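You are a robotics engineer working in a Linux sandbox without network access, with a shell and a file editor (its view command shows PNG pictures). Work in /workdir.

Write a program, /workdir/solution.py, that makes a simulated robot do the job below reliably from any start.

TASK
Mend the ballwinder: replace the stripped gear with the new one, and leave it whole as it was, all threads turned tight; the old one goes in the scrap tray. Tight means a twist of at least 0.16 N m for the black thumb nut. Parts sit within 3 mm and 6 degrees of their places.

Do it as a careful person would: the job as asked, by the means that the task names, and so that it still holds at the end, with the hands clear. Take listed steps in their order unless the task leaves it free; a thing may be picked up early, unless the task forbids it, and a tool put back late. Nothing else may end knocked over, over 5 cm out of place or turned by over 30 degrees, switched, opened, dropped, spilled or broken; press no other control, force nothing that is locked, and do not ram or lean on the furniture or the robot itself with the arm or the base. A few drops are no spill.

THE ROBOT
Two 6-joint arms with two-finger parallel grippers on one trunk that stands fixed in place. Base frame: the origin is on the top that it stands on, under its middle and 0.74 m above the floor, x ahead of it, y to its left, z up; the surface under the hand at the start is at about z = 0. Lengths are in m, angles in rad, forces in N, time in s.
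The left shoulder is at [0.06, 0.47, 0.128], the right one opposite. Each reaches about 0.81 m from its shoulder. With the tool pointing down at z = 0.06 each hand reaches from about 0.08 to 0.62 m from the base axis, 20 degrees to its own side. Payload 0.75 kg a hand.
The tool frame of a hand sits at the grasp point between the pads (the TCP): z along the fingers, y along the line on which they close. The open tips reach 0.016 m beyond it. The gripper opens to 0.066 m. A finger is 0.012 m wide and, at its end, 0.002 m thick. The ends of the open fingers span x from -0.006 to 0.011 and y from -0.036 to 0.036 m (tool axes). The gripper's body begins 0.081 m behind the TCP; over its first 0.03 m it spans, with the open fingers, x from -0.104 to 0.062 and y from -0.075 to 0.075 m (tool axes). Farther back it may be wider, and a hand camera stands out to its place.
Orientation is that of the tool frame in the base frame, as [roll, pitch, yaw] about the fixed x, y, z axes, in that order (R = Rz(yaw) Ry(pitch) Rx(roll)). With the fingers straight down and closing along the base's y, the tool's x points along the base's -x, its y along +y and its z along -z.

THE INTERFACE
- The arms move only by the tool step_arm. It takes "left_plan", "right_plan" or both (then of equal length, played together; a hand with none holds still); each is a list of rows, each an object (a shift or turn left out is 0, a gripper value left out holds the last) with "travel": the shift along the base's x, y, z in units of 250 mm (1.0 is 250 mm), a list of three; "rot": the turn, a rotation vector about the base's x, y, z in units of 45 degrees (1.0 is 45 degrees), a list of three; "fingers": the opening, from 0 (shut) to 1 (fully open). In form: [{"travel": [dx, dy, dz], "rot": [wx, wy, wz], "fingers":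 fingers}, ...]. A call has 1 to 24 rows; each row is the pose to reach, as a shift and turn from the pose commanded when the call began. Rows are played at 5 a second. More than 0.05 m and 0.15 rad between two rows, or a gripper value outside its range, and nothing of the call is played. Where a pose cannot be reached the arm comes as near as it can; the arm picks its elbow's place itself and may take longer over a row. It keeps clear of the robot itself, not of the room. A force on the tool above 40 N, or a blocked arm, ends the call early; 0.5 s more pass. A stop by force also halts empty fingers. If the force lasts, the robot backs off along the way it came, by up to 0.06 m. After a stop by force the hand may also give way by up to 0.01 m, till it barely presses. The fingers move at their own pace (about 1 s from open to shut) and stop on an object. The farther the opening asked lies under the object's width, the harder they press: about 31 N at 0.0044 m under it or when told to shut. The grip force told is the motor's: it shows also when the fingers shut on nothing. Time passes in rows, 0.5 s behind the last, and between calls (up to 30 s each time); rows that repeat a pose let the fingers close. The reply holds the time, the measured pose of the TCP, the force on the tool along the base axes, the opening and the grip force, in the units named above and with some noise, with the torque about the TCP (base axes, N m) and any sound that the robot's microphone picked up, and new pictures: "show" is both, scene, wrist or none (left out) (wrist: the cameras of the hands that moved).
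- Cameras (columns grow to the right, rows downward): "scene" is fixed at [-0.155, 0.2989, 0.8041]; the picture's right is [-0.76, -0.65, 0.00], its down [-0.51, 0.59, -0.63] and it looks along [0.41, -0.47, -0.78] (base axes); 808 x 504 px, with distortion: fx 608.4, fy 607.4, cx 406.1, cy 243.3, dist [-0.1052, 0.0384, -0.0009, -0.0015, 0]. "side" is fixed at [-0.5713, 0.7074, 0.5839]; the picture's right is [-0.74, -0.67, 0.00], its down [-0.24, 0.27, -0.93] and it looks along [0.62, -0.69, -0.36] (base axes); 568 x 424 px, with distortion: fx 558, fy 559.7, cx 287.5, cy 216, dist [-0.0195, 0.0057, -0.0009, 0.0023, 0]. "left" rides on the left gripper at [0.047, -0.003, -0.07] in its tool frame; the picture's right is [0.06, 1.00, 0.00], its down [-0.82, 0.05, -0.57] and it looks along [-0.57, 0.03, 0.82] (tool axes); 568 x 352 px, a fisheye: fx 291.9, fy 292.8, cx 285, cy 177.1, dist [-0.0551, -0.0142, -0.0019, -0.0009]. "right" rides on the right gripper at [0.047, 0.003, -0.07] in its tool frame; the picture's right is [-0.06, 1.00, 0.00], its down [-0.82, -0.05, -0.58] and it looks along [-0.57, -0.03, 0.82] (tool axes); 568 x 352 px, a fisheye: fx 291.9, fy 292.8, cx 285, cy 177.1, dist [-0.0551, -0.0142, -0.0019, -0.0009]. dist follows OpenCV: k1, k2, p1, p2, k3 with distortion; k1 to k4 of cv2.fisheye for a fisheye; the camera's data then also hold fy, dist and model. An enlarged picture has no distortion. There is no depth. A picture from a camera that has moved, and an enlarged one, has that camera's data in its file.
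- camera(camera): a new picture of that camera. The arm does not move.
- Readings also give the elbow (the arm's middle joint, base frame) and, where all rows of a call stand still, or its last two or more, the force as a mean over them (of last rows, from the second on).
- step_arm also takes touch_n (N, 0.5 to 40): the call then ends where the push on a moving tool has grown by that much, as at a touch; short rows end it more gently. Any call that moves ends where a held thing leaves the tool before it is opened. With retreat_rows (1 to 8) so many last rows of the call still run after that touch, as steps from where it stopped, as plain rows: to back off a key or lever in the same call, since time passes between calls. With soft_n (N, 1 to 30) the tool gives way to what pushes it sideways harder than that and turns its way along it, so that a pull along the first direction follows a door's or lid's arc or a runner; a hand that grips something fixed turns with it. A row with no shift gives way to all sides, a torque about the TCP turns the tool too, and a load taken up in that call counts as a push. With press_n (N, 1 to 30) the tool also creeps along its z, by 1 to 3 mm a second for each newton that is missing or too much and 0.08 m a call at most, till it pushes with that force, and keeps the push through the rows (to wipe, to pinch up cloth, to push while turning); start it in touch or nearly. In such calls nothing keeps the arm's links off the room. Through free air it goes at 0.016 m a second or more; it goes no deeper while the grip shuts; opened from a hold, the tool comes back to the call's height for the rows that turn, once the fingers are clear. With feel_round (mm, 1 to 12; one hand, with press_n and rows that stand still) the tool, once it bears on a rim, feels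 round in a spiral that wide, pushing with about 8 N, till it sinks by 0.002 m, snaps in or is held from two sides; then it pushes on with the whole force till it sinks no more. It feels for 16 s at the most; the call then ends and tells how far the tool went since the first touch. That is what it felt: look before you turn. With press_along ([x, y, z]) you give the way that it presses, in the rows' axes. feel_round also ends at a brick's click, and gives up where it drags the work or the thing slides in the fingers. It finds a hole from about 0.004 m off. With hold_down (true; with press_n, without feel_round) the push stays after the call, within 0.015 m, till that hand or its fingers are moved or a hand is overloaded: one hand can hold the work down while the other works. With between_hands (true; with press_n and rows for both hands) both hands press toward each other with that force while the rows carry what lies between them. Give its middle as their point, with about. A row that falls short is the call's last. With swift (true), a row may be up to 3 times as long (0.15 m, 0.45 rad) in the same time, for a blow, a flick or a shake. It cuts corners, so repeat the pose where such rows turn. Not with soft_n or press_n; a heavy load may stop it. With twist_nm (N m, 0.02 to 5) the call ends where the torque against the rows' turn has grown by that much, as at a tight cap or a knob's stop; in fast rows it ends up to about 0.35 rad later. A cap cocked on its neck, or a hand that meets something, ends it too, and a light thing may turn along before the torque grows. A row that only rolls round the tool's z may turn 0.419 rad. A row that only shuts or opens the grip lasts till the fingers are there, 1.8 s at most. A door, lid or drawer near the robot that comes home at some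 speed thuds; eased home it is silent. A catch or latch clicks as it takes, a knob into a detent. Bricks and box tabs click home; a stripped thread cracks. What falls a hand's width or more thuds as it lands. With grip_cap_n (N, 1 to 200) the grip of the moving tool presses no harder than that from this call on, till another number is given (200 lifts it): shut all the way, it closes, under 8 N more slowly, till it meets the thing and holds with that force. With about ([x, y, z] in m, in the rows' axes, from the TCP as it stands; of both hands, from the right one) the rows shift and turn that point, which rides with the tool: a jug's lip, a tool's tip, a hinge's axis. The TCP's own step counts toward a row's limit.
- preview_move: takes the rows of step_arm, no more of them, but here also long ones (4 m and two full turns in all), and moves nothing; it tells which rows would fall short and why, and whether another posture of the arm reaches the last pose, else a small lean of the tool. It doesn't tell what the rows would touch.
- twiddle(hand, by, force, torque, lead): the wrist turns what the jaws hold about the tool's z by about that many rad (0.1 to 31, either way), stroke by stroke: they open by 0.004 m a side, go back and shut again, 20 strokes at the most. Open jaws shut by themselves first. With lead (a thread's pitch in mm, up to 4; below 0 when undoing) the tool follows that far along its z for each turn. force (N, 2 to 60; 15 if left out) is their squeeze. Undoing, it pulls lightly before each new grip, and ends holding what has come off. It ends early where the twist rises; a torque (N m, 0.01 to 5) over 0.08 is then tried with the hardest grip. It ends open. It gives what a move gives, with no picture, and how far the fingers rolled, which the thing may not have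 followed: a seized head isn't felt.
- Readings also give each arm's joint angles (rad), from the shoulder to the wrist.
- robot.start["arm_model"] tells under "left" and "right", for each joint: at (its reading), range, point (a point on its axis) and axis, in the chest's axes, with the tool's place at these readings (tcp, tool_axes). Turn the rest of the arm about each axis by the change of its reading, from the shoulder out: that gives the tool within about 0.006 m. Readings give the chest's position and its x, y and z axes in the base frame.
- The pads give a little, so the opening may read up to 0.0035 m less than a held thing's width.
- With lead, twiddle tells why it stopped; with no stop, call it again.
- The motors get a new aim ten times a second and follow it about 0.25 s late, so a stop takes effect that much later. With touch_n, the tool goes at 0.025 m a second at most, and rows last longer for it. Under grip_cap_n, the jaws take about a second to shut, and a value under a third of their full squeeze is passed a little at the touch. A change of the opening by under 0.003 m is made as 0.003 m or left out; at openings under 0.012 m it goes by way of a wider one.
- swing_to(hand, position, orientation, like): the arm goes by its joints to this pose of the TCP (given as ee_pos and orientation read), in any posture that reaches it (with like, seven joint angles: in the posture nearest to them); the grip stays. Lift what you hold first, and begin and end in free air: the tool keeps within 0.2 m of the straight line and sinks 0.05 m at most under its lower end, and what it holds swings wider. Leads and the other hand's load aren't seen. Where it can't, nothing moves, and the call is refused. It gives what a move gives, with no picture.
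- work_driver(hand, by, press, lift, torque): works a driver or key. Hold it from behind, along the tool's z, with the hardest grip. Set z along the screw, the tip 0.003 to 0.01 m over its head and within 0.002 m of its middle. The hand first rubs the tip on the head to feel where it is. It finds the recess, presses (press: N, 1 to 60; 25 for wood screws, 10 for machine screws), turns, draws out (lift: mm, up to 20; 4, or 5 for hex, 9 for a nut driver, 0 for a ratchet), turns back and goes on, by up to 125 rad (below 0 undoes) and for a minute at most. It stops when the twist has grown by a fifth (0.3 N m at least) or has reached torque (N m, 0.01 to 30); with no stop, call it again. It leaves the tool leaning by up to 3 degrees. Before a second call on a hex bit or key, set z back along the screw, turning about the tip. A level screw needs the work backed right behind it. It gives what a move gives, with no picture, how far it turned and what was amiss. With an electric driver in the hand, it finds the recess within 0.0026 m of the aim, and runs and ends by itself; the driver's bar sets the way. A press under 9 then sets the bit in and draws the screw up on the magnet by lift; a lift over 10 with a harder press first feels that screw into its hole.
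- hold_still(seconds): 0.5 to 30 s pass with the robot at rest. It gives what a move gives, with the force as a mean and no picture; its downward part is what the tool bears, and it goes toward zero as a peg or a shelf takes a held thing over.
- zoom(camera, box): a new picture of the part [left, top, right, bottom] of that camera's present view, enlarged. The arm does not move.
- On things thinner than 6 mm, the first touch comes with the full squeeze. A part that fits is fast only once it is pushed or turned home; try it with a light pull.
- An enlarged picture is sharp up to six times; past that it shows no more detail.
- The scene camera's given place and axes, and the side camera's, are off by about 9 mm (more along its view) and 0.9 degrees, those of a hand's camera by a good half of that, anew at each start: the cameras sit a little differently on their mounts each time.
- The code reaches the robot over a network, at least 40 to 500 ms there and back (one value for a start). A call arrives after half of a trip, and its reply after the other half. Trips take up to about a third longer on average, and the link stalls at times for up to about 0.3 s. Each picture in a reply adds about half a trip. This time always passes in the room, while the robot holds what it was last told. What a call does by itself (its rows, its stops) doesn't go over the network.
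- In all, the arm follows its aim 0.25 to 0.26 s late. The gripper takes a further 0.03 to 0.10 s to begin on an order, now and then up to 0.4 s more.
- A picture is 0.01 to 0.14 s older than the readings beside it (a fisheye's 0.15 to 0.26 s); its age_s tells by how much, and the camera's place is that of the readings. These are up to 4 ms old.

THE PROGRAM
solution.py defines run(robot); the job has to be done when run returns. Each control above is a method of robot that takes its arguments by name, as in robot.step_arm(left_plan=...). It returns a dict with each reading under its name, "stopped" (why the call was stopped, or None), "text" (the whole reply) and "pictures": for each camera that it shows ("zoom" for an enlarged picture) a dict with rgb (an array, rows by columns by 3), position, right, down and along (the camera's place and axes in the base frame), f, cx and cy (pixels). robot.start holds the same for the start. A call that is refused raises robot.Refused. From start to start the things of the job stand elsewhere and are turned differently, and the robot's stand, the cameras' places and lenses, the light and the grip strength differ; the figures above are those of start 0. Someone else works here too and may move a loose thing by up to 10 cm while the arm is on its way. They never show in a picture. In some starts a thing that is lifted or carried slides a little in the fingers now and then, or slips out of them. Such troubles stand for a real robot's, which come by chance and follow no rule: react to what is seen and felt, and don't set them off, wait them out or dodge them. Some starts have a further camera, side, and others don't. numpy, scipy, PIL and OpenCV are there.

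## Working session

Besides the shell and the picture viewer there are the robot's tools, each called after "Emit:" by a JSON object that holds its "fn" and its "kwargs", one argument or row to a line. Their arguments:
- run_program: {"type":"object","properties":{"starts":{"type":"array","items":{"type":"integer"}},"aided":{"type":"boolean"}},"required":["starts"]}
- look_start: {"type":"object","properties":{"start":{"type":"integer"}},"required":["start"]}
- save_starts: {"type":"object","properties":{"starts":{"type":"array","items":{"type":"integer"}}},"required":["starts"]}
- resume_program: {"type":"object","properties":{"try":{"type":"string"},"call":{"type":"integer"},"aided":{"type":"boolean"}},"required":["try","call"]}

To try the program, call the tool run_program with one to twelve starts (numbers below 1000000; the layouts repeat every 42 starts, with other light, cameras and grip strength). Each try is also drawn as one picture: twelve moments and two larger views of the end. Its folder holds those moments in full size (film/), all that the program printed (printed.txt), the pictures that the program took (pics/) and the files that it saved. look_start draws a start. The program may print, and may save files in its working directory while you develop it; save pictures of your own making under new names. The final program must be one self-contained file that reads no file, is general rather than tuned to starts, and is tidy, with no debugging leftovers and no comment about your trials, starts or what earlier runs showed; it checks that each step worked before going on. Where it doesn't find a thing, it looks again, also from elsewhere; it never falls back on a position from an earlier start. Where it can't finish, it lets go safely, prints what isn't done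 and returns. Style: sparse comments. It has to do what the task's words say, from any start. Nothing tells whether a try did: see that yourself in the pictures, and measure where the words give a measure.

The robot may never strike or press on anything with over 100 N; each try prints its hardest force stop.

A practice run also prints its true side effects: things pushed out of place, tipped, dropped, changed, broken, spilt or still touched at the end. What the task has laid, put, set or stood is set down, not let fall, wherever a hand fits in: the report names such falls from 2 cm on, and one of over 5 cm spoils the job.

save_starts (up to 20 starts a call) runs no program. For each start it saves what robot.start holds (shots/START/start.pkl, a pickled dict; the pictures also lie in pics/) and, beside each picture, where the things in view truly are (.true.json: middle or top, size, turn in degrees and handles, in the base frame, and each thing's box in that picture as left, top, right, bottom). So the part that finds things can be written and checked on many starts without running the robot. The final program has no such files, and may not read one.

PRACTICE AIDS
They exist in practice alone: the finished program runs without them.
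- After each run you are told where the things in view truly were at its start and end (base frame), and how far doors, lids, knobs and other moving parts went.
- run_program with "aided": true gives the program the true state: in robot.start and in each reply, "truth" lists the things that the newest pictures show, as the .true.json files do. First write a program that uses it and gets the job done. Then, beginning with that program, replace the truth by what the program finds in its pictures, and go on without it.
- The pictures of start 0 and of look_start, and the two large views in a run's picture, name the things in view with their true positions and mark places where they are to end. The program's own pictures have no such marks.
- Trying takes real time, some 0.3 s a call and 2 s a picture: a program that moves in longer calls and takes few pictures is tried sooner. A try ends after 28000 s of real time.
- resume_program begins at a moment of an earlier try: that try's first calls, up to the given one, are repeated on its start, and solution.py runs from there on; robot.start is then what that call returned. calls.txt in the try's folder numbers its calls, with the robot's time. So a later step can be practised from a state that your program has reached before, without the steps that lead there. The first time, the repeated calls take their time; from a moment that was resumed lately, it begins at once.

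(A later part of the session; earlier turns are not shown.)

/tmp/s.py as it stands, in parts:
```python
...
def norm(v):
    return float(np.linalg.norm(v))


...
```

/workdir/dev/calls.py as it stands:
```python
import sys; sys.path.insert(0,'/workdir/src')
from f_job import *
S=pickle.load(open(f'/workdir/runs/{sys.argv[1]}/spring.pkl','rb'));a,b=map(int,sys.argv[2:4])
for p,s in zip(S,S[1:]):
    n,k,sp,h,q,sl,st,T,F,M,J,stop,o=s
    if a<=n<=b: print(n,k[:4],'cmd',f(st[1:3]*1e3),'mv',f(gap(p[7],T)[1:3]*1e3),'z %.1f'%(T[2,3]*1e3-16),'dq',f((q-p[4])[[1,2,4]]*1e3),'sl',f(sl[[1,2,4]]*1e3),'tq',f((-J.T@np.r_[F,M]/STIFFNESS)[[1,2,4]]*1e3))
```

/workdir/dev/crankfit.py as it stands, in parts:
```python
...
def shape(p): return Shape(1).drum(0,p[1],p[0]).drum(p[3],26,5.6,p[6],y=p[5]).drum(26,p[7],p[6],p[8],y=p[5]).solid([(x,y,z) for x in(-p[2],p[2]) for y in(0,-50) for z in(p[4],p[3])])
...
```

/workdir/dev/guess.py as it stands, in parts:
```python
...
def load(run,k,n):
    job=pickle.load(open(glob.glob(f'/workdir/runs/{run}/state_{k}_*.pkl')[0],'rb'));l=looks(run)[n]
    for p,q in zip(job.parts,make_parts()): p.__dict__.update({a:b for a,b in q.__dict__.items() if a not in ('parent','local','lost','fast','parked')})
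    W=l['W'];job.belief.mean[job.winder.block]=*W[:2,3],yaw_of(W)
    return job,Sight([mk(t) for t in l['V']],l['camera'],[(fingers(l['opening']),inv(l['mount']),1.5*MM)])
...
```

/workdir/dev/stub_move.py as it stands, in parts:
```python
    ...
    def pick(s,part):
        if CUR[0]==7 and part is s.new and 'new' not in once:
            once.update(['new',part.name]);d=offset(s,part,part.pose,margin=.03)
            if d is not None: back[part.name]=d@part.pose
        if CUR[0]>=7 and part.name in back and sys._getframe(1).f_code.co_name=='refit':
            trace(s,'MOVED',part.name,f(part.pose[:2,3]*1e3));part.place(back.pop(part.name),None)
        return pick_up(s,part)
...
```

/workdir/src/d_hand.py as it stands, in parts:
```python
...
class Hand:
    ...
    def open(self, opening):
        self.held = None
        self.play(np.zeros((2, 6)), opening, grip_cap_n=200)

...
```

```bash
cd /workdir && python3 dev/calls.py 060_start262 62 73 | cut -c1-260; cat src/d_hand.py
```

```text
62 hook cmd [1.1 4.7] mv [0.1 -0.0] z 113.5 dq [-0.5 0.8 -1.3] sl [-14.3 -4.2 -1.1] tq [-20.7 -19.4 -4.6]
63 hook cmd [1.1 4.7] mv [0.1 -0.0] z 113.5 dq [0.3 -0.5 0.2] sl [-14.3 -4.2 -1.0] tq [-35.9 -33.1 -6.8]
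64 hook cmd [2.1 -3.6] mv [97.3 -44.1] z 69.4 dq [-570.1 1046.5 -1004.2] sl [12.1 4.2 0.9] tq [25.0 19.3 3.3]
65 hook cmd [2.2 -3.8] mv [0.0 -0.0] z 69.4 dq [0.1 -0.4 0.4] sl [12.1 4.2 1.9] tq [27.9 21.3 3.8]
66 hook cmd [1.6 -2.8] mv [-0.0 -0.0] z 69.4 dq [-0.0 -0.0 0.0] sl [12.1 4.2 2.8] tq [32.9 29.1 6.4]
67 hook cmd [1.1 4.7] mv [-93.6 56.2] z 125.5 dq [555.4 -1062.7 1004.4] sl [-6.2 4.2 -1.2] tq [-7.2 -6.3 -1.9]
68 hook cmd [-1.2 9.2] mv [0.9 10.6] z 136.2 dq [-7.1 -23.8 21.2] sl [-9.0 4.2 -1.2] tq [-7.2 -4.9 0.7]
69 hook cmd [0.9 15.7] mv [1.6 16.3] z 152.4 dq [-2.8 -49.5 43.3] sl [-10.4 4.2 -1.7] tq [-6.0 -3.5 1.4]
70 hook cmd [-8.4 -0.0] mv [89.3 -83.0] z 69.5 dq [-538.0 1125.0 -1059.2] sl [12.2 -4.2 -1.5] tq [40.0 11.1 -7.0]
71 hook cmd [-7.2 12.3] mv [-2.6 1.4] z 70.8 dq [4.4 -8.6 -0.3] sl [0.0 0.0 0.0] tq [-0.2 3.0 2.4]
72 hook cmd [-0.9 30.9] mv [3.7 22.3] z 93.1 dq [-49.4 -36.7 97.0] sl [-10.6 -4.2 -2.8] tq [-5.3 -4.4 -0.2]
73 hook cmd [259.2 140.1] mv [251.7 148.6] z 241.7 dq [-262.9 -297.4 1350.2] sl [-8.0 4.2 -2.8] tq [-1.4 -2.1 1.6]
from c_shapes import *  # BUILD


# ---------------------------------------------------------------- one arm

JOINTS = [0, 1, 3, 4, 5, 6]
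STIFFNESS = np.array([60, 280, 240, 100, 200, 50.0])
SAG = 0.05
OPEN = 66 * MM
TIP = 16 * MM
PAD = 2.5 * MM
LEAD = 1 * MM / (2 * np.pi)
TOUCH = 8
HAND = 18
FALLEN = 40 * DEG
SPRING = []; import sys  # DEV
CLOSE_UP = [150, 0, 420, 270]


class Trouble(Exception):
    pass


class Belief:
    """A Kalman filter over the arms' errors and the winder's place."""

    def __init__(self):
        self.mean, self.cover = np.zeros(0), np.zeros((0, 0))

    def add(self, sigma):
        block = slice(len(self.mean), len(self.mean) + len(sigma))
        self.mean = np.pad(self.mean, (0, len(sigma)))
        self.cover = np.pad(self.cover, (0, len(sigma)))
        self.loosen(block, sigma)
        return block

    def loosen(self, block, sigma, keep=1.0):
        self.mean[block] *= keep
        self.cover[block] *= keep
        self.cover[:, block] *= keep
        self.cover[block, block] += np.diag(np.square(sigma))

    def learn(self, B, shift, cover):
        before = B @ self.cover @ B.T
        gain = self.cover @ B.T @ np.linalg.inv(before)
        share = (np.eye(len(B)) - cover @ np.linalg.inv(before))[:, :6] * sigmas(0.3, 0.15)
        self.mean += gain @ shift
        self.cover -= gain @ (before - cover - share @ share.T) @ gain.T


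class Hand:
    """An arm whose true pose is its reading plus an error learnt from its camera."""

    def __init__(self, robot, name, belief):
        self.robot, self.name, self.belief = robot, name, belief
        model, chest = robot.start["arm_model"][name], np.array(robot.start["chest position"])
        self.zero, self.limits, self.axes = (np.array(model[k])[JOINTS] for k in ("at", "range", "axis"))
        self.pivots = np.array(model["point"])[JOINTS] + chest
        self.tool = pose(model["tcp"] + chest, rotvec(np.transpose(model["tool_axes"])))
        self.shoulder = self.pivots[1]
        self.snapped = False
        self.take(robot.start)
        self.mount = self.stated_mount = inv(self.reading) @ View(robot.start["pictures"][name]).stated
        self.slack = np.zeros(6)
        self.steady = belief.add(np.r_[[2 * DEG] * 6, [0.06] * 2, sigmas(0.5, 0.3), sigmas(6, 1.5)])
        self.passing = belief.add(sigmas(1, 0.3))
        self.seen_at = self.reading
        self.held = None

    def forward(self, q):
        T, columns = np.eye(4), []
        for axis, pivot, turn in zip(self.axes, self.pivots, q - self.zero):
            columns.append((T[:3, :3] @ axis, apply(T, pivot)))
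            T = T @ pose(pivot, axis * turn) @ pose(-pivot)
        T = T @ self.tool
        axes, pivots = np.transpose(columns, (1, 0, 2))
        return T, np.c_[np.cross(axes, T[:3, 3] - pivots), axes].T

    def joints_for(self, T, q):
        for _ in range(30):
            here, J = self.forward(q)
            miss = gap(here, T)
            if norm(miss) < 1e-6:
                break
            step = np.linalg.solve(J.T @ J + 1e-5 * np.eye(6), J.T @ miss)
            q = q + step / max(1, abs(step).max() / 0.4)
        return q

    def joints_at(self, T, q):
        """The joint readings, near q, at which the hand truly is at T."""
        q = self.joints_for(T, q)
        return self.joints_for(moved(T, -self.error(q)), q)

    def reaches(self, poses):
        q = self.q
        for T in poses:
            q = self.joints_at(T, np.r_[q[:5], self.roll(T) * np.sign(self.shoulder[1])])
            within = (q > self.limits[:, 0] + 0.05) & (q < self.limits[:, 1] - 0.05)
            short = norm(gap(moved(self.forward(q)[0], self.error(q)), T)[:3])
            bent = q[4] * np.cos(q[3]) > 0.25  # a straight wrist may flip over
            if not (within[:5].all() and bent) or short > 5 * MM:
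                return False
        return True

    def take(self, reply):
        self.reply = reply
        get = lambda key: np.array(reply[f"{self.name}_{key}"])
        self.reading = pose(get("ee_pos"), Rotation.from_euler("xyz", get("orientation")).as_rotvec())
        self.q = self.joints_for(self.reading, get("joint angles")[JOINTS])
        self.dead_band = np.array([2.2, 4.2 + 21 * self.reach(self.reading), 4.2, 1.5, 2.8, 2.5]) * 1e-3
        self.opening, self.force, self.torque = float(get("opening")), get("force"), get("wrist_torque")
        self.snapped |= "snap" in str(reply.get("heard"))

    def error_basis(self, q):
        T, J = self.forward(q)
        sag = [J[:, 1] * (norm(T[:2, 3] - self.shoulder[:2]) - 0.4), J[:, 2] * (abs(J[2, 2]) - 0.28)]
        B = np.zeros((6, len(self.belief.mean)))
        B[:, self.steady] = np.c_[J, np.transpose(sag), np.kron(np.eye(2), T[:3, :3]), np.eye(6)]
        B[:, self.passing] = np.eye(6)
        return B

    def error(self, q):
        return self.error_basis(q) @ self.belief.mean

    @property
    def pose(self):
        return moved(self.reading, self.error(self.q))

    @property
    def command(self):
        return self.forward(self.q + self.slack)[0]

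    @property
    def spring(self):
        """How far the hand would spring if nothing held it."""
        J = self.forward(self.q)[1]
        return -J @ (J.T @ np.r_[self.force, self.torque] / STIFFNESS)

    @property
    def blocked(self):
        return self.force[2] > TOUCH or norm(self.spring[:2]) > 16 * MM

    def forget(self):
        """The passing part of the error fades with the way gone since the last picture."""
        way = gap(self.seen_at, self.reading)
        keep = 0.95 * np.exp(-norm(way[:3]) / 0.15 - norm(way[3:]) / 1.5)
        self.belief.loosen(self.passing, sigmas(1.5, 0.4) * np.sqrt(1 - keep ** 2), keep)
        self.seen_at = self.reading

    def sight(self):
        self.take(self.robot.hold_still(seconds=0.5))
        self.forget()
        views = [View(self.robot.camera(camera=self.name)["pictures"][self.name]),
                 View(self.robot.zoom(camera=self.name, box=CLOSE_UP)["pictures"]["zoom"])]
        return Sight(views, self.pose @ self.mount, [(fingers(self.opening), inv(self.mount), 1.5 * MM)])

    def bearing(self, p):
        return np.arctan2(p[1] - self.shoulder[1], p[0] - self.shoulder[0])

    def roll(self, T):
        return wrap(heading(T) - self.bearing(T[:3, 3]))

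    def strain(self, T):
        """A penalty for a rolled wrist, and for a gripper so near the shoulder that the arm is in its own way."""
        cramped = max(0.195 - norm(apply(T, (0, 0, -0.1)) - self.shoulder), 0)
        return 0.003 * abs(self.roll(T)) + (abs(self.roll(T)) > 2.9) + 0.7 * cramped

    def reach(self, T):
        return norm(T[:2, 3] - self.shoulder[:2])

    def balls(self, opening):
        """Balls (x, y, z, r) in the tool frame that cover the hand (the first HAND of them) and its load."""
        finger = [(4, 2, 9, 7), (2, 6, -6, 11), (0, 12, -26, 18), (-2, 18, -52, 26)]
        balls = [(x, side * (y + opening / MM / 2), z, r) for x, y, z, r in finger for side in (1, -1)]
        balls += [(0, y, -94, 27) for y in (-55, -28, 0, 28, 55)]
        balls += [(-7, 0, -135, 36), (0, 0, -195, 36), (-55, 0, -125, 20), (-90, 0, -118, 28), (51, 0, -79, 17)]
        load = apply(self.held.local, self.held.dots) if self.held else np.zeros((0, 3))
        return np.r_[np.array(balls) * MM, np.pad(load, ((0, 0), (0, 1)))]

    def play(self, steps, opening=None, **options):
        """Run rows given as shifts and turns; tells whether they ran to their end."""
        sag = pose(w=SAG * np.cross(self.reading[:3, 3] - self.shoulder, (0, 0, 1)))
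        rows = [{"travel": (d[:3] / 0.25).tolist(), "rot": apply(sag, d[3:] / (45 * DEG)).tolist()} for d in steps]
        for row, width in zip(rows, np.broadcast_to(opening, len(rows))) if opening is not None else ():
            row["fingers"] = float(np.clip(width / OPEN, 0, 1))
        about = np.array(options.get("about", (0, 0, 0)))
        aim = pose(about - apply(pose(w=steps[-1][3:]), about)) @ moved(self.command, steps[-1])
        self.take(self.robot.step_arm(**{self.name + "_plan": rows}, **options))
        aim = self.q if self.reply["stopped"] else self.joints_for(aim, self.q)
        self.slack = np.clip(aim - self.q, -self.dead_band, self.dead_band)
        SPRING.append((self.robot.n, sys._getframe(1).f_code.co_name, self.spring, self.name, self.q, self.slack, np.array(steps[-1]), self.pose, self.force, self.torque, self.forward(self.q)[1], self.reply['stopped'], options))  # DEV
        if self.held and self.opening < self.held.width / 2:
            part, self.held = self.held, None
            part.place(part.pose, None)
            part.lost = True
            raise Trouble(f"the {part.name} slipped out of the fingers")
        return not self.reply["stopped"]

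    def way_to(self, T):
        """The change of command that brings the hand to T, taking up the joints' dead band."""
        q = self.joints_for(moved(self.reading, gap(self.pose, T)), self.q)
        q = self.joints_for(moved(T, -self.error(q)), q)
        urge = np.clip((q - self.q) / 0.004, -1, 1)
        slack = self.slack + abs(urge) * (np.sign(urge) * self.dead_band - self.slack)
        return gap(self.command, self.forward(q + slack)[0])

    def go(self, T, speed=0.12, opening=None, **options):
        way = self.way_to(T)
        n = int(max(norm(way[:3]) / speed * 5, norm(way[3:]) / 0.13)) + 1
        if n > 23:
            return (self.go(moved(self.pose, gap(self.pose, T) / 2), speed, opening, **options)
                    and self.go(T, speed, opening, **options))
        shares = np.arange(1, n + 1) / n if n < 3 else np.r_[(np.arange(n) + 0.6) / n, 1]
        return self.play(np.outer(shares, way), opening, **options)

    def settle(self, T, across=0.6 * MM, height=1.2 * MM, turn=0.6 * DEG, tries=12, **options):
        for _ in range(tries):
            miss = gap(self.pose, T)
            if norm(miss[:2]) < across and abs(miss[2]) < height and norm(miss[3:]) < turn:
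                break
            aim = T if norm(miss[:3]) > 3 * MM else moved(self.pose, 0.7 * miss)
            if not self.go(aim, 0.05, **options) or self.blocked:
                break

    def swing(self, T):
        self.take(self.robot.swing_to(hand=self.name, position=T[:3, 3].tolist(),
                                      orientation=Rotation.from_matrix(T[:3, :3]).as_euler("xyz").tolist(),
                                      like=self.robot.start[f"{self.name}_joint angles"]))

    def relax(self):
        self.play([gap(self.command, self.reading)])

    def open(self, opening):
        self.held = None
        self.play(np.zeros((2, 6)), opening, grip_cap_n=200)

    def shut(self, force=200):
        self.play(np.zeros((2, 6)), 0, grip_cap_n=force)

    def push(self, newtons):
        """Make the resting tool push down harder by this much, without drifting sideways."""
        J = self.forward(self.q)[1]
        return self.play([J @ (J[2] * -newtons / STIFFNESS)])

    def press(self, newtons, till_snap=False):
        for _ in range(14 if till_snap else 8):
            if abs(newtons - self.force[2]) < 3 or (till_snap and self.snapped):
                break
            self.push(np.clip((newtons - self.force[2]) / 2, -12, 5))

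    def ease(self):
        if norm(self.spring[:2]) > 9 * MM:
            self.play([self.spring * (-0.7, -0.7, 0, 0, 0, 0)])
        if not -8 < self.force[2] < 4:
            self.press(1)

    def spin(self, turns, centre, **options):
        """Roll through these angles about a centre between the pads, following a thread."""
        about = self.pose[:3, 0] * apply(inv(self.pose), centre)[0]
        steps = np.outer(turns, np.r_[0, 0, LEAD, -self.command[:3, 2]])
        return self.play(steps, about=about.tolist(), swift=True, **options)
```

Emit:
{"fn": "run_program", "kwargs": {
  "starts": [294,297,299,302,303,307,311,315,316,318,328,329]
}}

```text
start 294: the program ran to its end; ended at 1354 s after 1293 calls; force stops 0; side effects: none; picture: runs/061_start294/film.png
truly, at the start (base frame, m): large drive gear middle [0.14, 0.097, 0.035], turned -90.0 degrees; spindle pinion middle [0.14, 0.009, 0.035], turned -90.0 degrees; new gear middle [0.114, -0.157, 0.01], turned -24.0 degrees; bridge plate middle [0.14, 0.05, 0.042], turned -90.0 degrees; black thumb nut middle [0.14, 0.15, 0.052], turned -90.0 degrees; black thumb nut middle [0.14, -0.05, 0.052], turned -90.0 degrees; ballwinder crank middle [0.119, 0.097, 0.073], turned -90.0 degrees; winding cone middle [0.14, 0.009, 0.094], turned -90.0 degrees; stripped gear middle [0.14, 0.041, 0.028], turned -90.0 degrees; scrap tray top [0.249, -0.297, 0.004], turned -79.0 degrees; leaflet middle [0.445, 0.062, 0.133], turned -74.0 degrees; scrap tray middle [0.249, -0.297, 0.013], turned -79.0 degrees; ballwinder base middle [0.14, 0.05, 0.029], turned -90.0 degrees
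truly, at the end (base frame, m): large drive gear middle [0.138, 0.095, 0.035], turned -90.0 degrees; spindle pinion middle [0.136, 0.007, 0.035], turned -85.0 degrees; new gear middle [0.137, 0.04, 0.028], turned -10.0 degrees; bridge plate middle [0.137, 0.048, 0.042], turned -90.0 degrees; black thumb nut middle [0.138, 0.149, 0.052], turned 121.0 degrees; black thumb nut middle [0.136, -0.051, 0.052], turned -21.0 degrees; ballwinder crank middle [0.117, 0.096, 0.073], turned -91.0 degrees; winding cone middle [0.136, 0.007, 0.094], turned 44.0 degrees; stripped gear middle [0.252, -0.297, 0.014], turned -126.0 degrees; scrap tray top [0.249, -0.297, 0.004], turned -79.0 degrees; scrap tray middle [0.249, -0.297, 0.013], turned -79.0 degrees; ballwinder base middle [0.137, 0.049, 0.029], turned -91.0 degrees; leaflet middle [0.445, 0.062, 0.133], turned -74.0 degrees
The ballwinder is mended and the stripped gear is in the scrap tray.

start 297: the program ran to its end; ended at 1221 s after 1213 calls; force stops 0; side effects: none; picture: runs/061_start297/film.png
truly, at the start (base frame, m): large drive gear middle [0.14, 0.097, 0.035], turned -90.0 degrees; spindle pinion middle [0.14, 0.009, 0.035], turned -90.0 degrees; new gear middle [0.034, -0.158, 0.01], turned -20.0 degrees; bridge plate middle [0.14, 0.05, 0.042], turned -90.0 degrees; black thumb nut middle [0.14, 0.15, 0.052], turned -90.0 degrees; black thumb nut middle [0.14, -0.05, 0.052], turned -90.0 degrees; ballwinder crank middle [0.119, 0.097, 0.073], turned -90.0 degrees; winding cone middle [0.14, 0.009, 0.094], turned -90.0 degrees; stripped gear middle [0.14, 0.041, 0.028], turned -90.0 degrees; scrap tray top [0.172, -0.243, 0.004], turned -173.0 degrees; leaflet middle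 [0.394, 0.01, 0.133], turned -103.0 degrees; scrap tray middle [0.172, -0.243, 0.013], turned -173.0 degrees; ballwinder base middle [0.14, 0.05, 0.029], turned -90.0 degrees
truly, at the end (base frame, m): large drive gear middle [0.138, 0.097, 0.035], turned -90.0 degrees; spindle pinion middle [0.139, 0.009, 0.035], turned -102.0 degrees; new gear middle [0.138, 0.041, 0.028], turned -27.0 degrees; bridge plate middle [0.138, 0.049, 0.042], turned -90.0 degrees; black thumb nut middle [0.138, 0.15, 0.052], turned 150.0 degrees; black thumb nut middle [0.139, -0.05, 0.052], turned 103.0 degrees; ballwinder crank middle [0.118, 0.096, 0.073], turned -90.0 degrees; winding cone middle [0.139, 0.009, 0.094], turned 23.0 degrees; stripped gear middle [0.173, -0.24, 0.014], turned -114.0 degrees; scrap tray top [0.172, -0.243, 0.004], turned -173.0 degrees; scrap tray middle [0.172, -0.243, 0.013], turned -173.0 degrees; ballwinder base middle [0.138, 0.05, 0.029], turned -90.0 degrees; leaflet middle [0.394, 0.01, 0.133], turned -103.0 degrees
The ballwinder is mended and the stripped gear is in the scrap tray.

start 299: the program ran to its end; ended at 1432 s after 1281 calls; force stops 0; side effects: none; picture: runs/061_start299/film.png
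truly, at the start (base frame, m): large drive gear middle [0.14, 0.097, 0.035], turned -90.0 degrees; spindle pinion middle [0.14, 0.009, 0.035], turned -90.0 degrees; new gear middle [0.104, -0.134, 0.01], turned -67.0 degrees; bridge plate middle [0.14, 0.05, 0.042], turned -90.0 degrees; black thumb nut middle [0.14, 0.15, 0.052], turned -90.0 degrees; black thumb nut middle [0.14, -0.05, 0.052], turned -90.0 degrees; ballwinder crank middle [0.119, 0.097, 0.073], turned -90.0 degrees; winding cone middle [0.14, 0.009, 0.094], turned -90.0 degrees; stripped gear middle [0.14, 0.041, 0.028], turned -90.0 degrees; scrap tray top [0.233, -0.199, 0.004], turned -79.0 degrees; leaflet middle [0.346, 0.116, 0.133], turned -86.0 degrees; scrap tray middle [0.233, -0.199, 0.013], turned -79.0 degrees; ballwinder base middle [0.14, 0.05, 0.029], turned -90.0 degrees
truly, at the end (base frame, m): large drive gear middle [0.138, 0.094, 0.035], turned -89.0 degrees; spindle pinion middle [0.138, 0.006, 0.035], turned -82.0 degrees; new gear middle [0.138, 0.039, 0.028], turned -33.0 degrees; bridge plate middle [0.138, 0.047, 0.042], turned -90.0 degrees; black thumb nut middle [0.138, 0.147, 0.052], turned 110.0 degrees; black thumb nut middle [0.138, -0.053, 0.052], turned -28.0 degrees; ballwinder crank middle [0.117, 0.094, 0.073], turned -88.0 degrees; winding cone middle [0.138, 0.006, 0.094], turned 35.0 degrees; stripped gear middle [0.235, -0.199, 0.014], turned -145.0 degrees; scrap tray top [0.233, -0.199, 0.004], turned -79.0 degrees; scrap tray middle [0.233, -0.199, 0.013], turned -79.0 degrees; leaflet middle [0.346, 0.116, 0.133], turned -86.0 degrees; ballwinder base middle [0.138, 0.047, 0.029], turned -90.0 degrees
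Setback: the nut by the crank isn't where it was.
The ballwinder is mended and the stripped gear is in the scrap tray.

start 302: the program ran to its end; ended at 1584 s after 1267 calls; force stops 0; side effects: none; picture: runs/061_start302/film.png
truly, at the start (base frame, m): large drive gear middle [0.11, -0.097, 0.035], turned 90.0 degrees; spindle pinion middle [0.11, -0.009, 0.035], turned 90.0 degrees; new gear middle [0.019, 0.115, 0.01], turned -133.0 degrees; bridge plate middle [0.11, -0.05, 0.042], turned 90.0 degrees; black thumb nut middle [0.11, -0.15, 0.052], turned 90.0 degrees; black thumb nut middle [0.11, 0.05, 0.052], turned 90.0 degrees; ballwinder crank middle [0.131, -0.097, 0.073], turned 90.0 degrees; winding cone middle [0.11, -0.009, 0.094], turned 90.0 degrees; stripped gear middle [0.11, -0.041, 0.028], turned 90.0 degrees; scrap tray top [0.204, 0.273, 0.004], turned -29.0 degrees; ballwinder base middle [0.11, -0.05, 0.029], turned 90.0 degrees; scrap tray middle [0.204, 0.273, 0.013], turned -29.0 degrees
truly, at the end (base frame, m): large drive gear middle [0.109, -0.094, 0.035], turned 91.0 degrees; spindle pinion middle [0.108, -0.006, 0.035], turned 79.0 degrees; new gear middle [0.109, -0.039, 0.028], turned 105.0 degrees; bridge plate middle [0.108, -0.047, 0.042], turned 90.0 degrees; black thumb nut middle [0.109, -0.148, 0.052], turned -135.0 degrees; black thumb nut middle [0.108, 0.052, 0.052], turned 54.0 degrees; ballwinder crank middle [0.129, -0.094, 0.073], turned 90.0 degrees; winding cone middle [0.108, -0.006, 0.094], turned -32.0 degrees; stripped gear middle [0.206, 0.272, 0.014], turned 100.0 degrees; scrap tray top [0.204, 0.273, 0.004], turned -29.0 degrees; scrap tray middle [0.204, 0.273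, 0.013], turned -29.0 degrees; ballwinder base middle [0.109, -0.048, 0.029], turned 90.0 degrees
The ballwinder is mended and the stripped gear is in the scrap tray.

start 303: the program ran to its end; ended at 1339 s after 1207 calls; force stops 1, the hardest at 40 N; side effects: none; picture: runs/061_start303/film.png
truly, at the start (base frame, m): large drive gear middle [0.16, -0.097, 0.035], turned 90.0 degrees; spindle pinion middle [0.16, -0.009, 0.035], turned 90.0 degrees; new gear middle [0.201, 0.239, 0.01], turned 15.0 degrees; bridge plate middle [0.16, -0.05, 0.042], turned 90.0 degrees; black thumb nut middle [0.16, -0.15, 0.052], turned 90.0 degrees; black thumb nut middle [0.16, 0.05, 0.052], turned 90.0 degrees; ballwinder crank middle [0.181, -0.097, 0.073], turned 90.0 degrees; winding cone middle [0.16, -0.009, 0.094], turned 90.0 degrees; stripped gear middle [0.16, -0.041, 0.028], turned 90.0 degrees; scrap tray top [0.02, 0.28, 0.004], turned 96.0 degrees; ballwinder base middle [0.16, -0.05, 0.029], turned 90.0 degrees; scrap tray middle [0.02, 0.28, 0.013], turned 96.0 degrees
truly, at the end (base frame, m): large drive gear middle [0.157, -0.093, 0.035], turned 89.0 degrees; spindle pinion middle [0.156, -0.005, 0.035], turned 106.0 degrees; new gear middle [0.157, -0.037, 0.028], turned -20.0 degrees; bridge plate middle [0.156, -0.045, 0.042], turned 91.0 degrees; black thumb nut middle [0.158, -0.146, 0.052], turned -100.0 degrees; black thumb nut middle [0.156, 0.054, 0.052], turned -109.0 degrees; ballwinder crank middle [0.178, -0.092, 0.073], turned 91.0 degrees; winding cone middle [0.156, -0.005, 0.094], turned -32.0 degrees; stripped gear middle [0.018, 0.277, 0.014], turned 20.0 degrees; scrap tray top [0.02, 0.28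, 0.004], turned 96.0 degrees; scrap tray middle [0.02, 0.28, 0.013], turned 96.0 degrees; ballwinder base middle [0.157, -0.046, 0.029], turned 91.0 degrees
The ballwinder is mended and the stripped gear is in the scrap tray.

start 307: the program ran to its end; ended at 1527 s after 1248 calls; force stops 0; side effects: none; picture: runs/061_start307/film.png
truly, at the start (base frame, m): large drive gear middle [0.14, 0.097, 0.035], turned -90.0 degrees; spindle pinion middle [0.14, 0.009, 0.035], turned -90.0 degrees; new gear middle [0.011, -0.131, 0.01], turned 50.0 degrees; bridge plate middle [0.14, 0.05, 0.042], turned -90.0 degrees; black thumb nut middle [0.14, 0.15, 0.052], turned -90.0 degrees; black thumb nut middle [0.14, -0.05, 0.052], turned -90.0 degrees; ballwinder crank middle [0.119, 0.097, 0.073], turned -90.0 degrees; winding cone middle [0.14, 0.009, 0.094], turned -90.0 degrees; stripped gear middle [0.14, 0.041, 0.028], turned -90.0 degrees; scrap tray top [0.116, -0.231, 0.004], turned 4.0 degrees; leaflet middle [0.418, 0.133, 0.133], turned -105.0 degrees; ballwinder base middle [0.14, 0.05, 0.029], turned -90.0 degrees; scrap tray middle [0.116, -0.231, 0.013], turned 4.0 degrees
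truly, at the end (base frame, m): large drive gear middle [0.138, 0.098, 0.035], turned -90.0 degrees; spindle pinion middle [0.138, 0.01, 0.035], turned -104.0 degrees; new gear middle [0.138, 0.043, 0.028], turned 90.0 degrees; bridge plate middle [0.138, 0.051, 0.042], turned -89.0 degrees; black thumb nut middle [0.137, 0.152, 0.052], turned 145.0 degrees; black thumb nut middle [0.139, -0.048, 0.052], turned 116.0 degrees; ballwinder crank middle [0.117, 0.098, 0.073], turned -89.0 degrees; winding cone middle [0.138, 0.01, 0.094], turned 32.0 degrees; stripped gear middle [0.116, -0.229, 0.014], turned -114.0 degrees; scrap tray top [0.116, -0.231, 0.004], turned 4.0 degrees; scrap tray middle [0.116, -0.231, 0.013], turned 4.0 degrees; leaflet middle [0.418, 0.133, 0.133], turned -105.0 degrees; ballwinder base middle [0.138, 0.052, 0.029], turned -90.0 degrees
The ballwinder is mended and the stripped gear is in the scrap tray.

start 311: the program ran to its end; ended at 1265 s after 1193 calls; force stops 0; side effects: none; picture: runs/061_start311/film.png
truly, at the start (base frame, m): large drive gear middle [0.14, 0.097, 0.035], turned -90.0 degrees; spindle pinion middle [0.14, 0.009, 0.035], turned -90.0 degrees; new gear middle [0.263, -0.09, 0.01], turned -81.0 degrees; bridge plate middle [0.14, 0.05, 0.042], turned -90.0 degrees; black thumb nut middle [0.14, 0.15, 0.052], turned -90.0 degrees; black thumb nut middle [0.14, -0.05, 0.052], turned -90.0 degrees; ballwinder crank middle [0.119, 0.097, 0.073], turned -90.0 degrees; winding cone middle [0.14, 0.009, 0.094], turned -90.0 degrees; stripped gear middle [0.14, 0.041, 0.028], turned -90.0 degrees; scrap tray top [0.119, -0.282, 0.004], turned -81.0 degrees; leaflet middle [0.43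, -0.038, 0.133], turned -85.0 degrees; ballwinder base middle [0.14, 0.05, 0.029], turned -90.0 degrees; scrap tray middle [0.119, -0.282, 0.013], turned -81.0 degrees
truly, at the end (base frame, m): large drive gear middle [0.139, 0.095, 0.035], turned -92.0 degrees; spindle pinion middle [0.139, 0.007, 0.035], turned -105.0 degrees; new gear middle [0.138, 0.039, 0.028], turned -52.0 degrees; bridge plate middle [0.138, 0.047, 0.042], turned -91.0 degrees; black thumb nut middle [0.139, 0.148, 0.052], turned 117.0 degrees; black thumb nut middle [0.138, -0.052, 0.052], turned 91.0 degrees; ballwinder crank middle [0.119, 0.095, 0.073], turned -90.0 degrees; winding cone middle [0.139, 0.007, 0.094], turned 32.0 degrees; stripped gear middle [0.121, -0.28, 0.014], turned -159.0 degrees; scrap tray top [0.119, -0.282, 0.004], turned -81.0 degrees; scrap tray middle [0.119, -0.282, 0.013], turned -81.0 degrees; ballwinder base middle [0.139, 0.048, 0.029], turned -90.0 degrees; leaflet middle [0.43, -0.038, 0.133], turned -85.0 degrees
The ballwinder is mended and the stripped gear is in the scrap tray.

start 315: the program ran to its end; ended at 1736 s after 1493 calls; force stops 0; side effects: none; picture: runs/061_start315/film.png
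truly, at the start (base frame, m): large drive gear middle [0.11, -0.147, 0.035], turned 90.0 degrees; spindle pinion middle [0.11, -0.059, 0.035], turned 90.0 degrees; new gear middle [0.239, 0.097, 0.01], turned -23.0 degrees; bridge plate middle [0.11, -0.1, 0.042], turned 90.0 degrees; black thumb nut middle [0.11, -0.2, 0.052], turned 90.0 degrees; black thumb nut middle [0.11, 0.0, 0.052], turned 90.0 degrees; ballwinder crank middle [0.131, -0.147, 0.073], turned 90.0 degrees; winding cone middle [0.11, -0.059, 0.094], turned 90.0 degrees; stripped gear middle [0.11, -0.091, 0.028], turned 90.0 degrees; scrap tray top [0.06, 0.256, 0.004], turned 53.0 degrees; ballwinder base middle [0.11, -0.1, 0.029], turned 90.0 degrees; scrap tray middle [0.06, 0.256, 0.013], turned 53.0 degrees
truly, at the end (base frame, m): large drive gear middle [0.104, -0.155, 0.035], turned 95.0 degrees; spindle pinion middle [0.097, -0.067, 0.035], turned 79.0 degrees; new gear middle [0.1, -0.1, 0.028], turned -37.0 degrees; bridge plate middle [0.1, -0.108, 0.042], turned 95.0 degrees; black thumb nut middle [0.108, -0.208, 0.052], turned -96.0 degrees; black thumb nut middle [0.093, -0.009, 0.052], turned -168.0 degrees; ballwinder crank middle [0.125, -0.153, 0.073], turned 95.0 degrees; winding cone middle [0.097, -0.067, 0.094], turned -41.0 degrees; stripped gear middle [0.06, 0.26, 0.014], turned 110.0 degrees; scrap tray top [0.06, 0.256, 0.004], turned 53.0 degrees; scrap tray middle [0.06, 0.256, 0.013], turned 53.0 degrees; ballwinder base middle [0.101, -0.108, 0.029], turned 94.0 degrees
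Setback: the nut by the cone came off its stud.
Setback: the crank slipped out of the fingers.
Setback: the left arm was stopped on its way.
The ballwinder is mended and the stripped gear is in the scrap tray.

start 316: the program ran to its end; ended at 1606 s after 1315 calls; force stops 0; side effects: none; picture: runs/061_start316/film.png
truly, at the start (base frame, m): large drive gear middle [0.11, -0.147, 0.035], turned 90.0 degrees; spindle pinion middle [0.11, -0.059, 0.035], turned 90.0 degrees; new gear middle [0.162, 0.06, 0.01], turned 35.0 degrees; bridge plate middle [0.11, -0.1, 0.042], turned 90.0 degrees; black thumb nut middle [0.11, -0.2, 0.052], turned 90.0 degrees; black thumb nut middle [0.11, 0.0, 0.052], turned 90.0 degrees; ballwinder crank middle [0.131, -0.147, 0.073], turned 90.0 degrees; winding cone middle [0.11, -0.059, 0.094], turned 90.0 degrees; stripped gear middle [0.11, -0.091, 0.028], turned 90.0 degrees; scrap tray top [0.209, 0.235, 0.004], turned 73.0 degrees; scrap tray middle [0.209, 0.235, 0.013], turned 73.0 degrees; ballwinder base middle [0.11, -0.1, 0.029], turned 90.0 degrees
truly, at the end (base frame, m): large drive gear middle [0.109, -0.147, 0.035], turned 91.0 degrees; spindle pinion middle [0.109, -0.06, 0.035], turned 75.0 degrees; new gear middle [0.109, -0.091, 0.028], turned 38.0 degrees; bridge plate middle [0.109, -0.1, 0.042], turned 90.0 degrees; black thumb nut middle [0.108, -0.201, 0.052], turned -137.0 degrees; black thumb nut middle [0.11, -0.001, 0.052], turned 63.0 degrees; ballwinder crank middle [0.13, -0.147, 0.073], turned 90.0 degrees; winding cone middle [0.109, -0.06, 0.094], turned -46.0 degrees; stripped gear middle [0.212, 0.232, 0.014], turned 125.0 degrees; scrap tray top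 [0.209, 0.235, 0.004], turned 73.0 degrees; scrap tray middle [0.209, 0.235, 0.013], turned 73.0 degrees; ballwinder base middle [0.109, -0.101, 0.029], turned 90.0 degrees
The ballwinder is mended and the stripped gear is in the scrap tray.

start 318: the program ran to its end; ended at 1488 s after 1212 calls; force stops 0; side effects: none; picture: runs/061_start318/film.png
truly, at the start (base frame, m): large drive gear middle [0.16, -0.097, 0.035], turned 90.0 degrees; spindle pinion middle [0.16, -0.009, 0.035], turned 90.0 degrees; new gear middle [0.122, 0.123, 0.01], turned 164.0 degrees; bridge plate middle [0.16, -0.05, 0.042], turned 90.0 degrees; black thumb nut middle [0.16, -0.15, 0.052], turned 90.0 degrees; black thumb nut middle [0.16, 0.05, 0.052], turned 90.0 degrees; ballwinder crank middle [0.181, -0.097, 0.073], turned 90.0 degrees; winding cone middle [0.16, -0.009, 0.094], turned 90.0 degrees; stripped gear middle [0.16, -0.041, 0.028], turned 90.0 degrees; scrap tray top [0.201, 0.248, 0.004], turned 90.0 degrees; ballwinder base middle [0.16, -0.05, 0.029], turned 90.0 degrees; scrap tray middle [0.201, 0.248, 0.013], turned 90.0 degrees
truly, at the end (base frame, m): large drive gear middle [0.156, -0.097, 0.035], turned 91.0 degrees; spindle pinion middle [0.157, -0.009, 0.035], turned 97.0 degrees; new gear middle [0.157, -0.041, 0.028], turned 156.0 degrees; bridge plate middle [0.157, -0.049, 0.042], turned 90.0 degrees; black thumb nut middle [0.157, -0.15, 0.052], turned -148.0 degrees; black thumb nut middle [0.156, 0.05, 0.052], turned -84.0 degrees; ballwinder crank middle [0.177, -0.097, 0.073], turned 90.0 degrees; winding cone middle [0.157, -0.009, 0.094], turned -34.0 degrees; stripped gear middle [0.202, 0.248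, 0.014], turned 141.0 degrees; scrap tray top [0.204, 0.249, 0.004], turned 89.0 degrees; scrap tray middle [0.204, 0.249, 0.013], turned 89.0 degrees; ballwinder base middle [0.157, -0.05, 0.029], turned 90.0 degrees
The ballwinder is mended and the stripped gear is in the scrap tray.

start 328: the program ran to its end; ended at 1222 s after 1249 calls; force stops 0; side effects: none; picture: runs/061_start328/film.png
truly, at the start (base frame, m): large drive gear middle [0.11, -0.147, 0.035], turned 90.0 degrees; spindle pinion middle [0.11, -0.059, 0.035], turned 90.0 degrees; new gear middle [0.239, -0.025, 0.01], turned 119.0 degrees; bridge plate middle [0.11, -0.1, 0.042], turned 90.0 degrees; black thumb nut middle [0.11, -0.2, 0.052], turned 90.0 degrees; black thumb nut middle [0.11, 0.0, 0.052], turned 90.0 degrees; ballwinder crank middle [0.131, -0.147, 0.073], turned 90.0 degrees; winding cone middle [0.11, -0.059, 0.094], turned 90.0 degrees; stripped gear middle [0.11, -0.091, 0.028], turned 90.0 degrees; scrap tray top [0.026, 0.152, 0.004], turned -23.0 degrees; ballwinder base middle [0.11, -0.1, 0.029], turned 90.0 degrees
truly, at the end (base frame, m): large drive gear middle [0.108, -0.142, 0.035], turned 91.0 degrees; spindle pinion middle [0.106, -0.054, 0.035], turned 87.0 degrees; new gear middle [0.106, -0.086, 0.028], turned 147.0 degrees; bridge plate middle [0.106, -0.094, 0.042], turned 91.0 degrees; black thumb nut middle [0.108, -0.195, 0.052], turned 112.0 degrees; black thumb nut middle [0.105, 0.005, 0.052], turned -66.0 degrees; ballwinder crank middle [0.128, -0.141, 0.073], turned 92.0 degrees; winding cone middle [0.106, -0.054, 0.094], turned -47.0 degrees; stripped gear middle [0.027, 0.153, 0.014], turned 36.0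 degrees; scrap tray top [0.026, 0.152, 0.004], turned -23.0 degrees; scrap tray middle [0.026, 0.152, 0.013], turned -23.0 degrees; ballwinder base middle [0.106, -0.095, 0.029], turned 91.0 degrees
The ballwinder is mended and the stripped gear is in the scrap tray.

start 329: the program ran to its end; ended at 1419 s after 1468 calls; force stops 0; side effects: none; picture: runs/061_start329/film.png
truly, at the start (base frame, m): large drive gear middle [0.11, -0.147, 0.035], turned 90.0 degrees; spindle pinion middle [0.11, -0.059, 0.035], turned 90.0 degrees; new gear middle [0.249, -0.006, 0.01], turned 31.0 degrees; bridge plate middle [0.11, -0.1, 0.042], turned 90.0 degrees; black thumb nut middle [0.11, -0.2, 0.052], turned 90.0 degrees; black thumb nut middle [0.11, 0.0, 0.052], turned 90.0 degrees; ballwinder crank middle [0.131, -0.147, 0.073], turned 90.0 degrees; winding cone middle [0.11, -0.059, 0.094], turned 90.0 degrees; stripped gear middle [0.11, -0.091, 0.028], turned 90.0 degrees; scrap tray top [0.047, 0.232, 0.004], turned -147.0 degrees; ballwinder base middle [0.11, -0.1, 0.029], turned 90.0 degrees; scrap tray middle [0.047, 0.232, 0.013], turned -147.0 degrees
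truly, at the end (base frame, m): large drive gear middle [0.104, -0.156, 0.035], turned 96.0 degrees; spindle pinion middle [0.098, -0.068, 0.035], turned 95.0 degrees; new gear middle [0.1, -0.099, 0.028], turned 64.0 degrees; bridge plate middle [0.101, -0.108, 0.042], turned 94.0 degrees; black thumb nut middle [0.108, -0.209, 0.052], turned 133.0 degrees; black thumb nut middle [0.093, -0.009, 0.052], turned -126.0 degrees; ballwinder crank middle [0.125, -0.154, 0.073], turned 95.0 degrees; winding cone middle [0.098, -0.068, 0.094], turned -44.0 degrees; stripped gear middle [0.049, 0.233, 0.014], turned 81.0 degrees; scrap tray top [0.047, 0.231, 0.004], turned -147.0 degrees; scrap tray middle [0.047, 0.231, 0.013], turned -147.0 degrees; ballwinder base middle [0.101, -0.109, 0.029], turned 94.0 degrees
The ballwinder is mended and the stripped gear is in the scrap tray.
```

```bash
cd /workdir && cmp solution.py dev/built_061.py && echo same && ls runs/061_start315 runs/061_start315/film && cat dev/pics.py && ls runs/061_start315/pics | wc -l
```

```text
same
runs/061_start315:
calls.txt
film
film.png
pics
printed.txt
solution.py

runs/061_start315/film:
00_0s.png
01_62s.png
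02_131s.png
03_255s.png
04_446s.png
05_578s.png
06_808s.png
07_996s.png
08_1222s.png
09_1428s.png
10_1585s.png
11_1736s.png
import sys,glob,cv2,numpy as np,re
run,kind,a,b=sys.argv[1:5];k=int(sys.argv[5]) if len(sys.argv)>5 else 1
fs=sorted((int(re.search(r'/(\d+)_',f[f.index('pics'):])[1]),f) for c in kind.split(',') for f in glob.glob(f'/workdir/runs/{run}/pics/*_{c}.png'))
fs=[(n,f) for n,f in fs if int(a)<=n<=int(b)][::k][:16];ims=[]
for n,f in fs:
    im=cv2.imread(f);im=cv2.resize(im,(380,int(380*im.shape[0]/im.shape[1])),interpolation=cv2.INTER_AREA);cv2.putText(im,str(n),(5,18),0,.6,(0,255,255),2);ims.append(im)
ims+=[0*ims[0]]*(-len(ims)%4)
cv2.imwrite('/workdir/dev/a.png',np.vstack([np.hstack(ims[k:k+4]) for k in range(0,len(ims),4)]))
718
```

View /workdir/runs/061_start315/film.png

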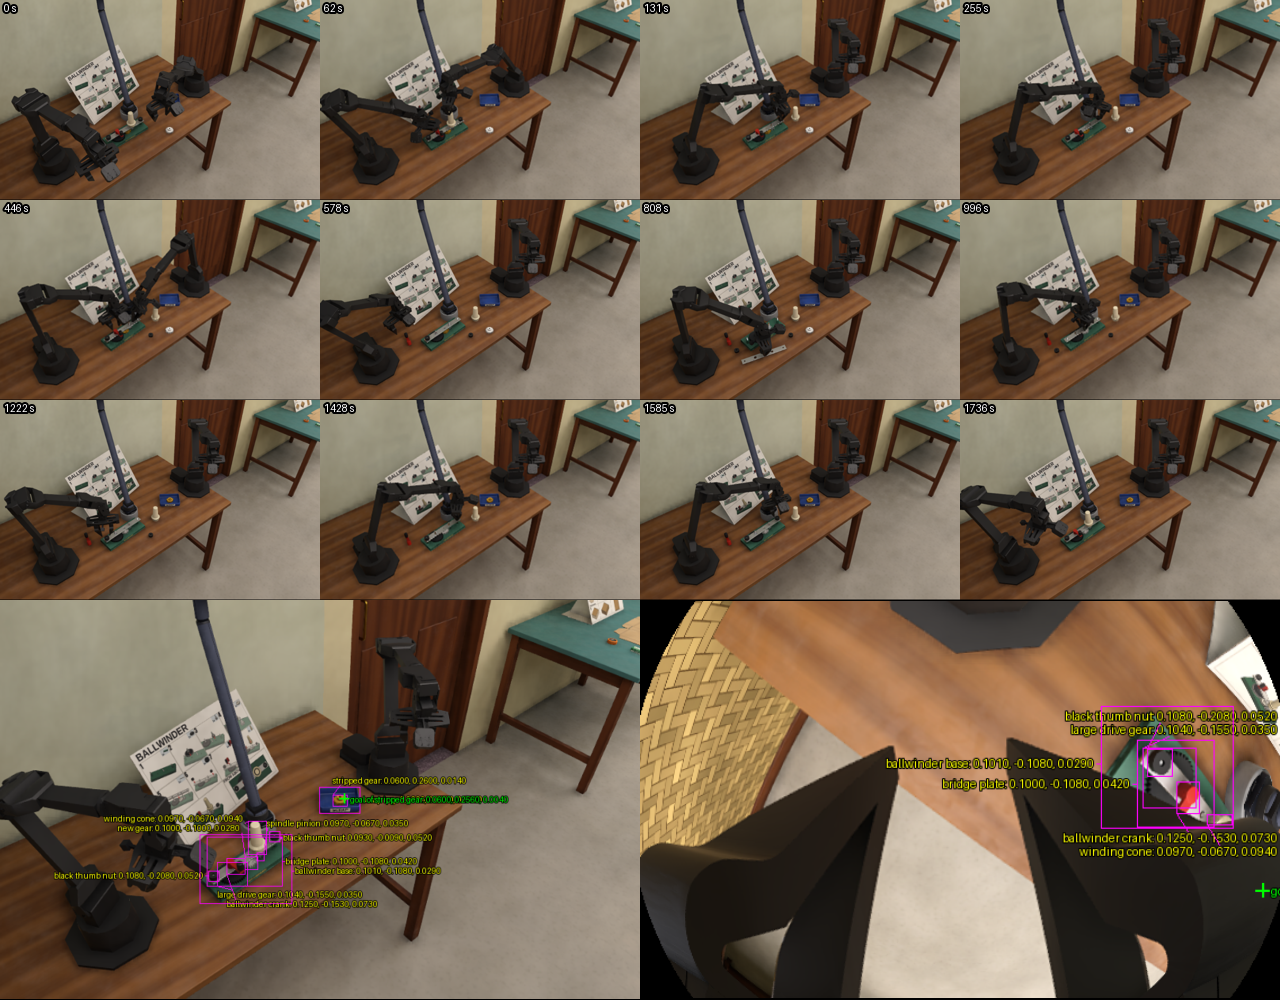

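```bash
cd /workdir && grep -v -E "^[0-9]+ [0-9.]+ s (step_arm|zoom|camera|hold_still)$" runs/061_start315/calls.txt | head -20; ls runs/061_start315/pics | sed -n '1,14p'; python3 -c "
import json,glob
f=sorted(glob.glob('runs/061_start315/pics/*_zoom.json'))[40];print(f,json.load(open(f)))"
```

```text
000_left.json
000_left.png
000_right.json
000_right.png
000_scene.json
000_scene.png
000_side.json
000_side.png
005_left.json
005_left.png
006_zoom.json
006_zoom.png
008_right.json
008_right.png
runs/061_start315/pics/1262_zoom.json {'position': [0.0615, -0.0388, 0.1376], 'right': [-0.7243, 0.6877, -0.0508], 'down': [0.5318, 0.6039, 0.5937], 'along': [0.4389, 0.4029, -0.8031], 'f': 459.6, 'cx': 283.8, 'cy': 385.9, 'age_s': 0.235}
```

```bash
cd /workdir && cat > dev/endnuts.py <<'EOF'
"""Last close-up of each nut in unaided runs: endnuts.py PREFIX start:x:y ..."""
import sys,glob,json,re,cv2,numpy as np
ims=[]
for a in sys.argv[2:]:
    s,x,y=a.split(':');r=f'/workdir/runs/{sys.argv[1]}_start{s}'
    fs=sorted((int(re.search(r'/(\d+)_zoom',f)[1]),f) for f in glob.glob(r+'/pics/*_zoom.json'))
    cams=[(n,f,json.load(open(f))) for n,f in fs]
    for dy in (0.1,-0.1):
        p=np.array([float(x),float(y)+dy*np.sign(float(y)),0.055]);pick=None
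        for n,f,c in cams:
            d=p-c['position']
            if np.linalg.norm(d)<0.115 and d@c['along']/np.linalg.norm(d)>0.955: pick=n,f
        im=cv2.imread(pick[1][:-4]+'png');h,w=im.shape[:2]
        im=cv2.resize(im[h//4:h*3//4+h//8,w//4-w//16:w*3//4+w//16],(250,250),interpolation=cv2.INTER_AREA)
        im=(255*(im/255.)**0.55).astype('uint8');cv2.putText(im,f'{s} {pick[0]}',(5,18),0,.6,(0,255,255),2);ims.append(im)
ims+=[0*ims[0]]*(-len(ims)%6)
cv2.imwrite('/workdir/dev/a.png',np.vstack([np.hstack(ims[k:k+6]) for k in range(0,len(ims),6)]))
EOF
python3 dev/endnuts.py 061 294:.137:.048 297:.138:.049 299:.138:.047 302:.108:-.047 303:.156:-.045 307:.138:.051 311:.138:.047 315:.1:-.108 316:.109:-.1 318:.157:-.049 328:.106:-.094 329:.101:-.108
```

```text
(no output)
```

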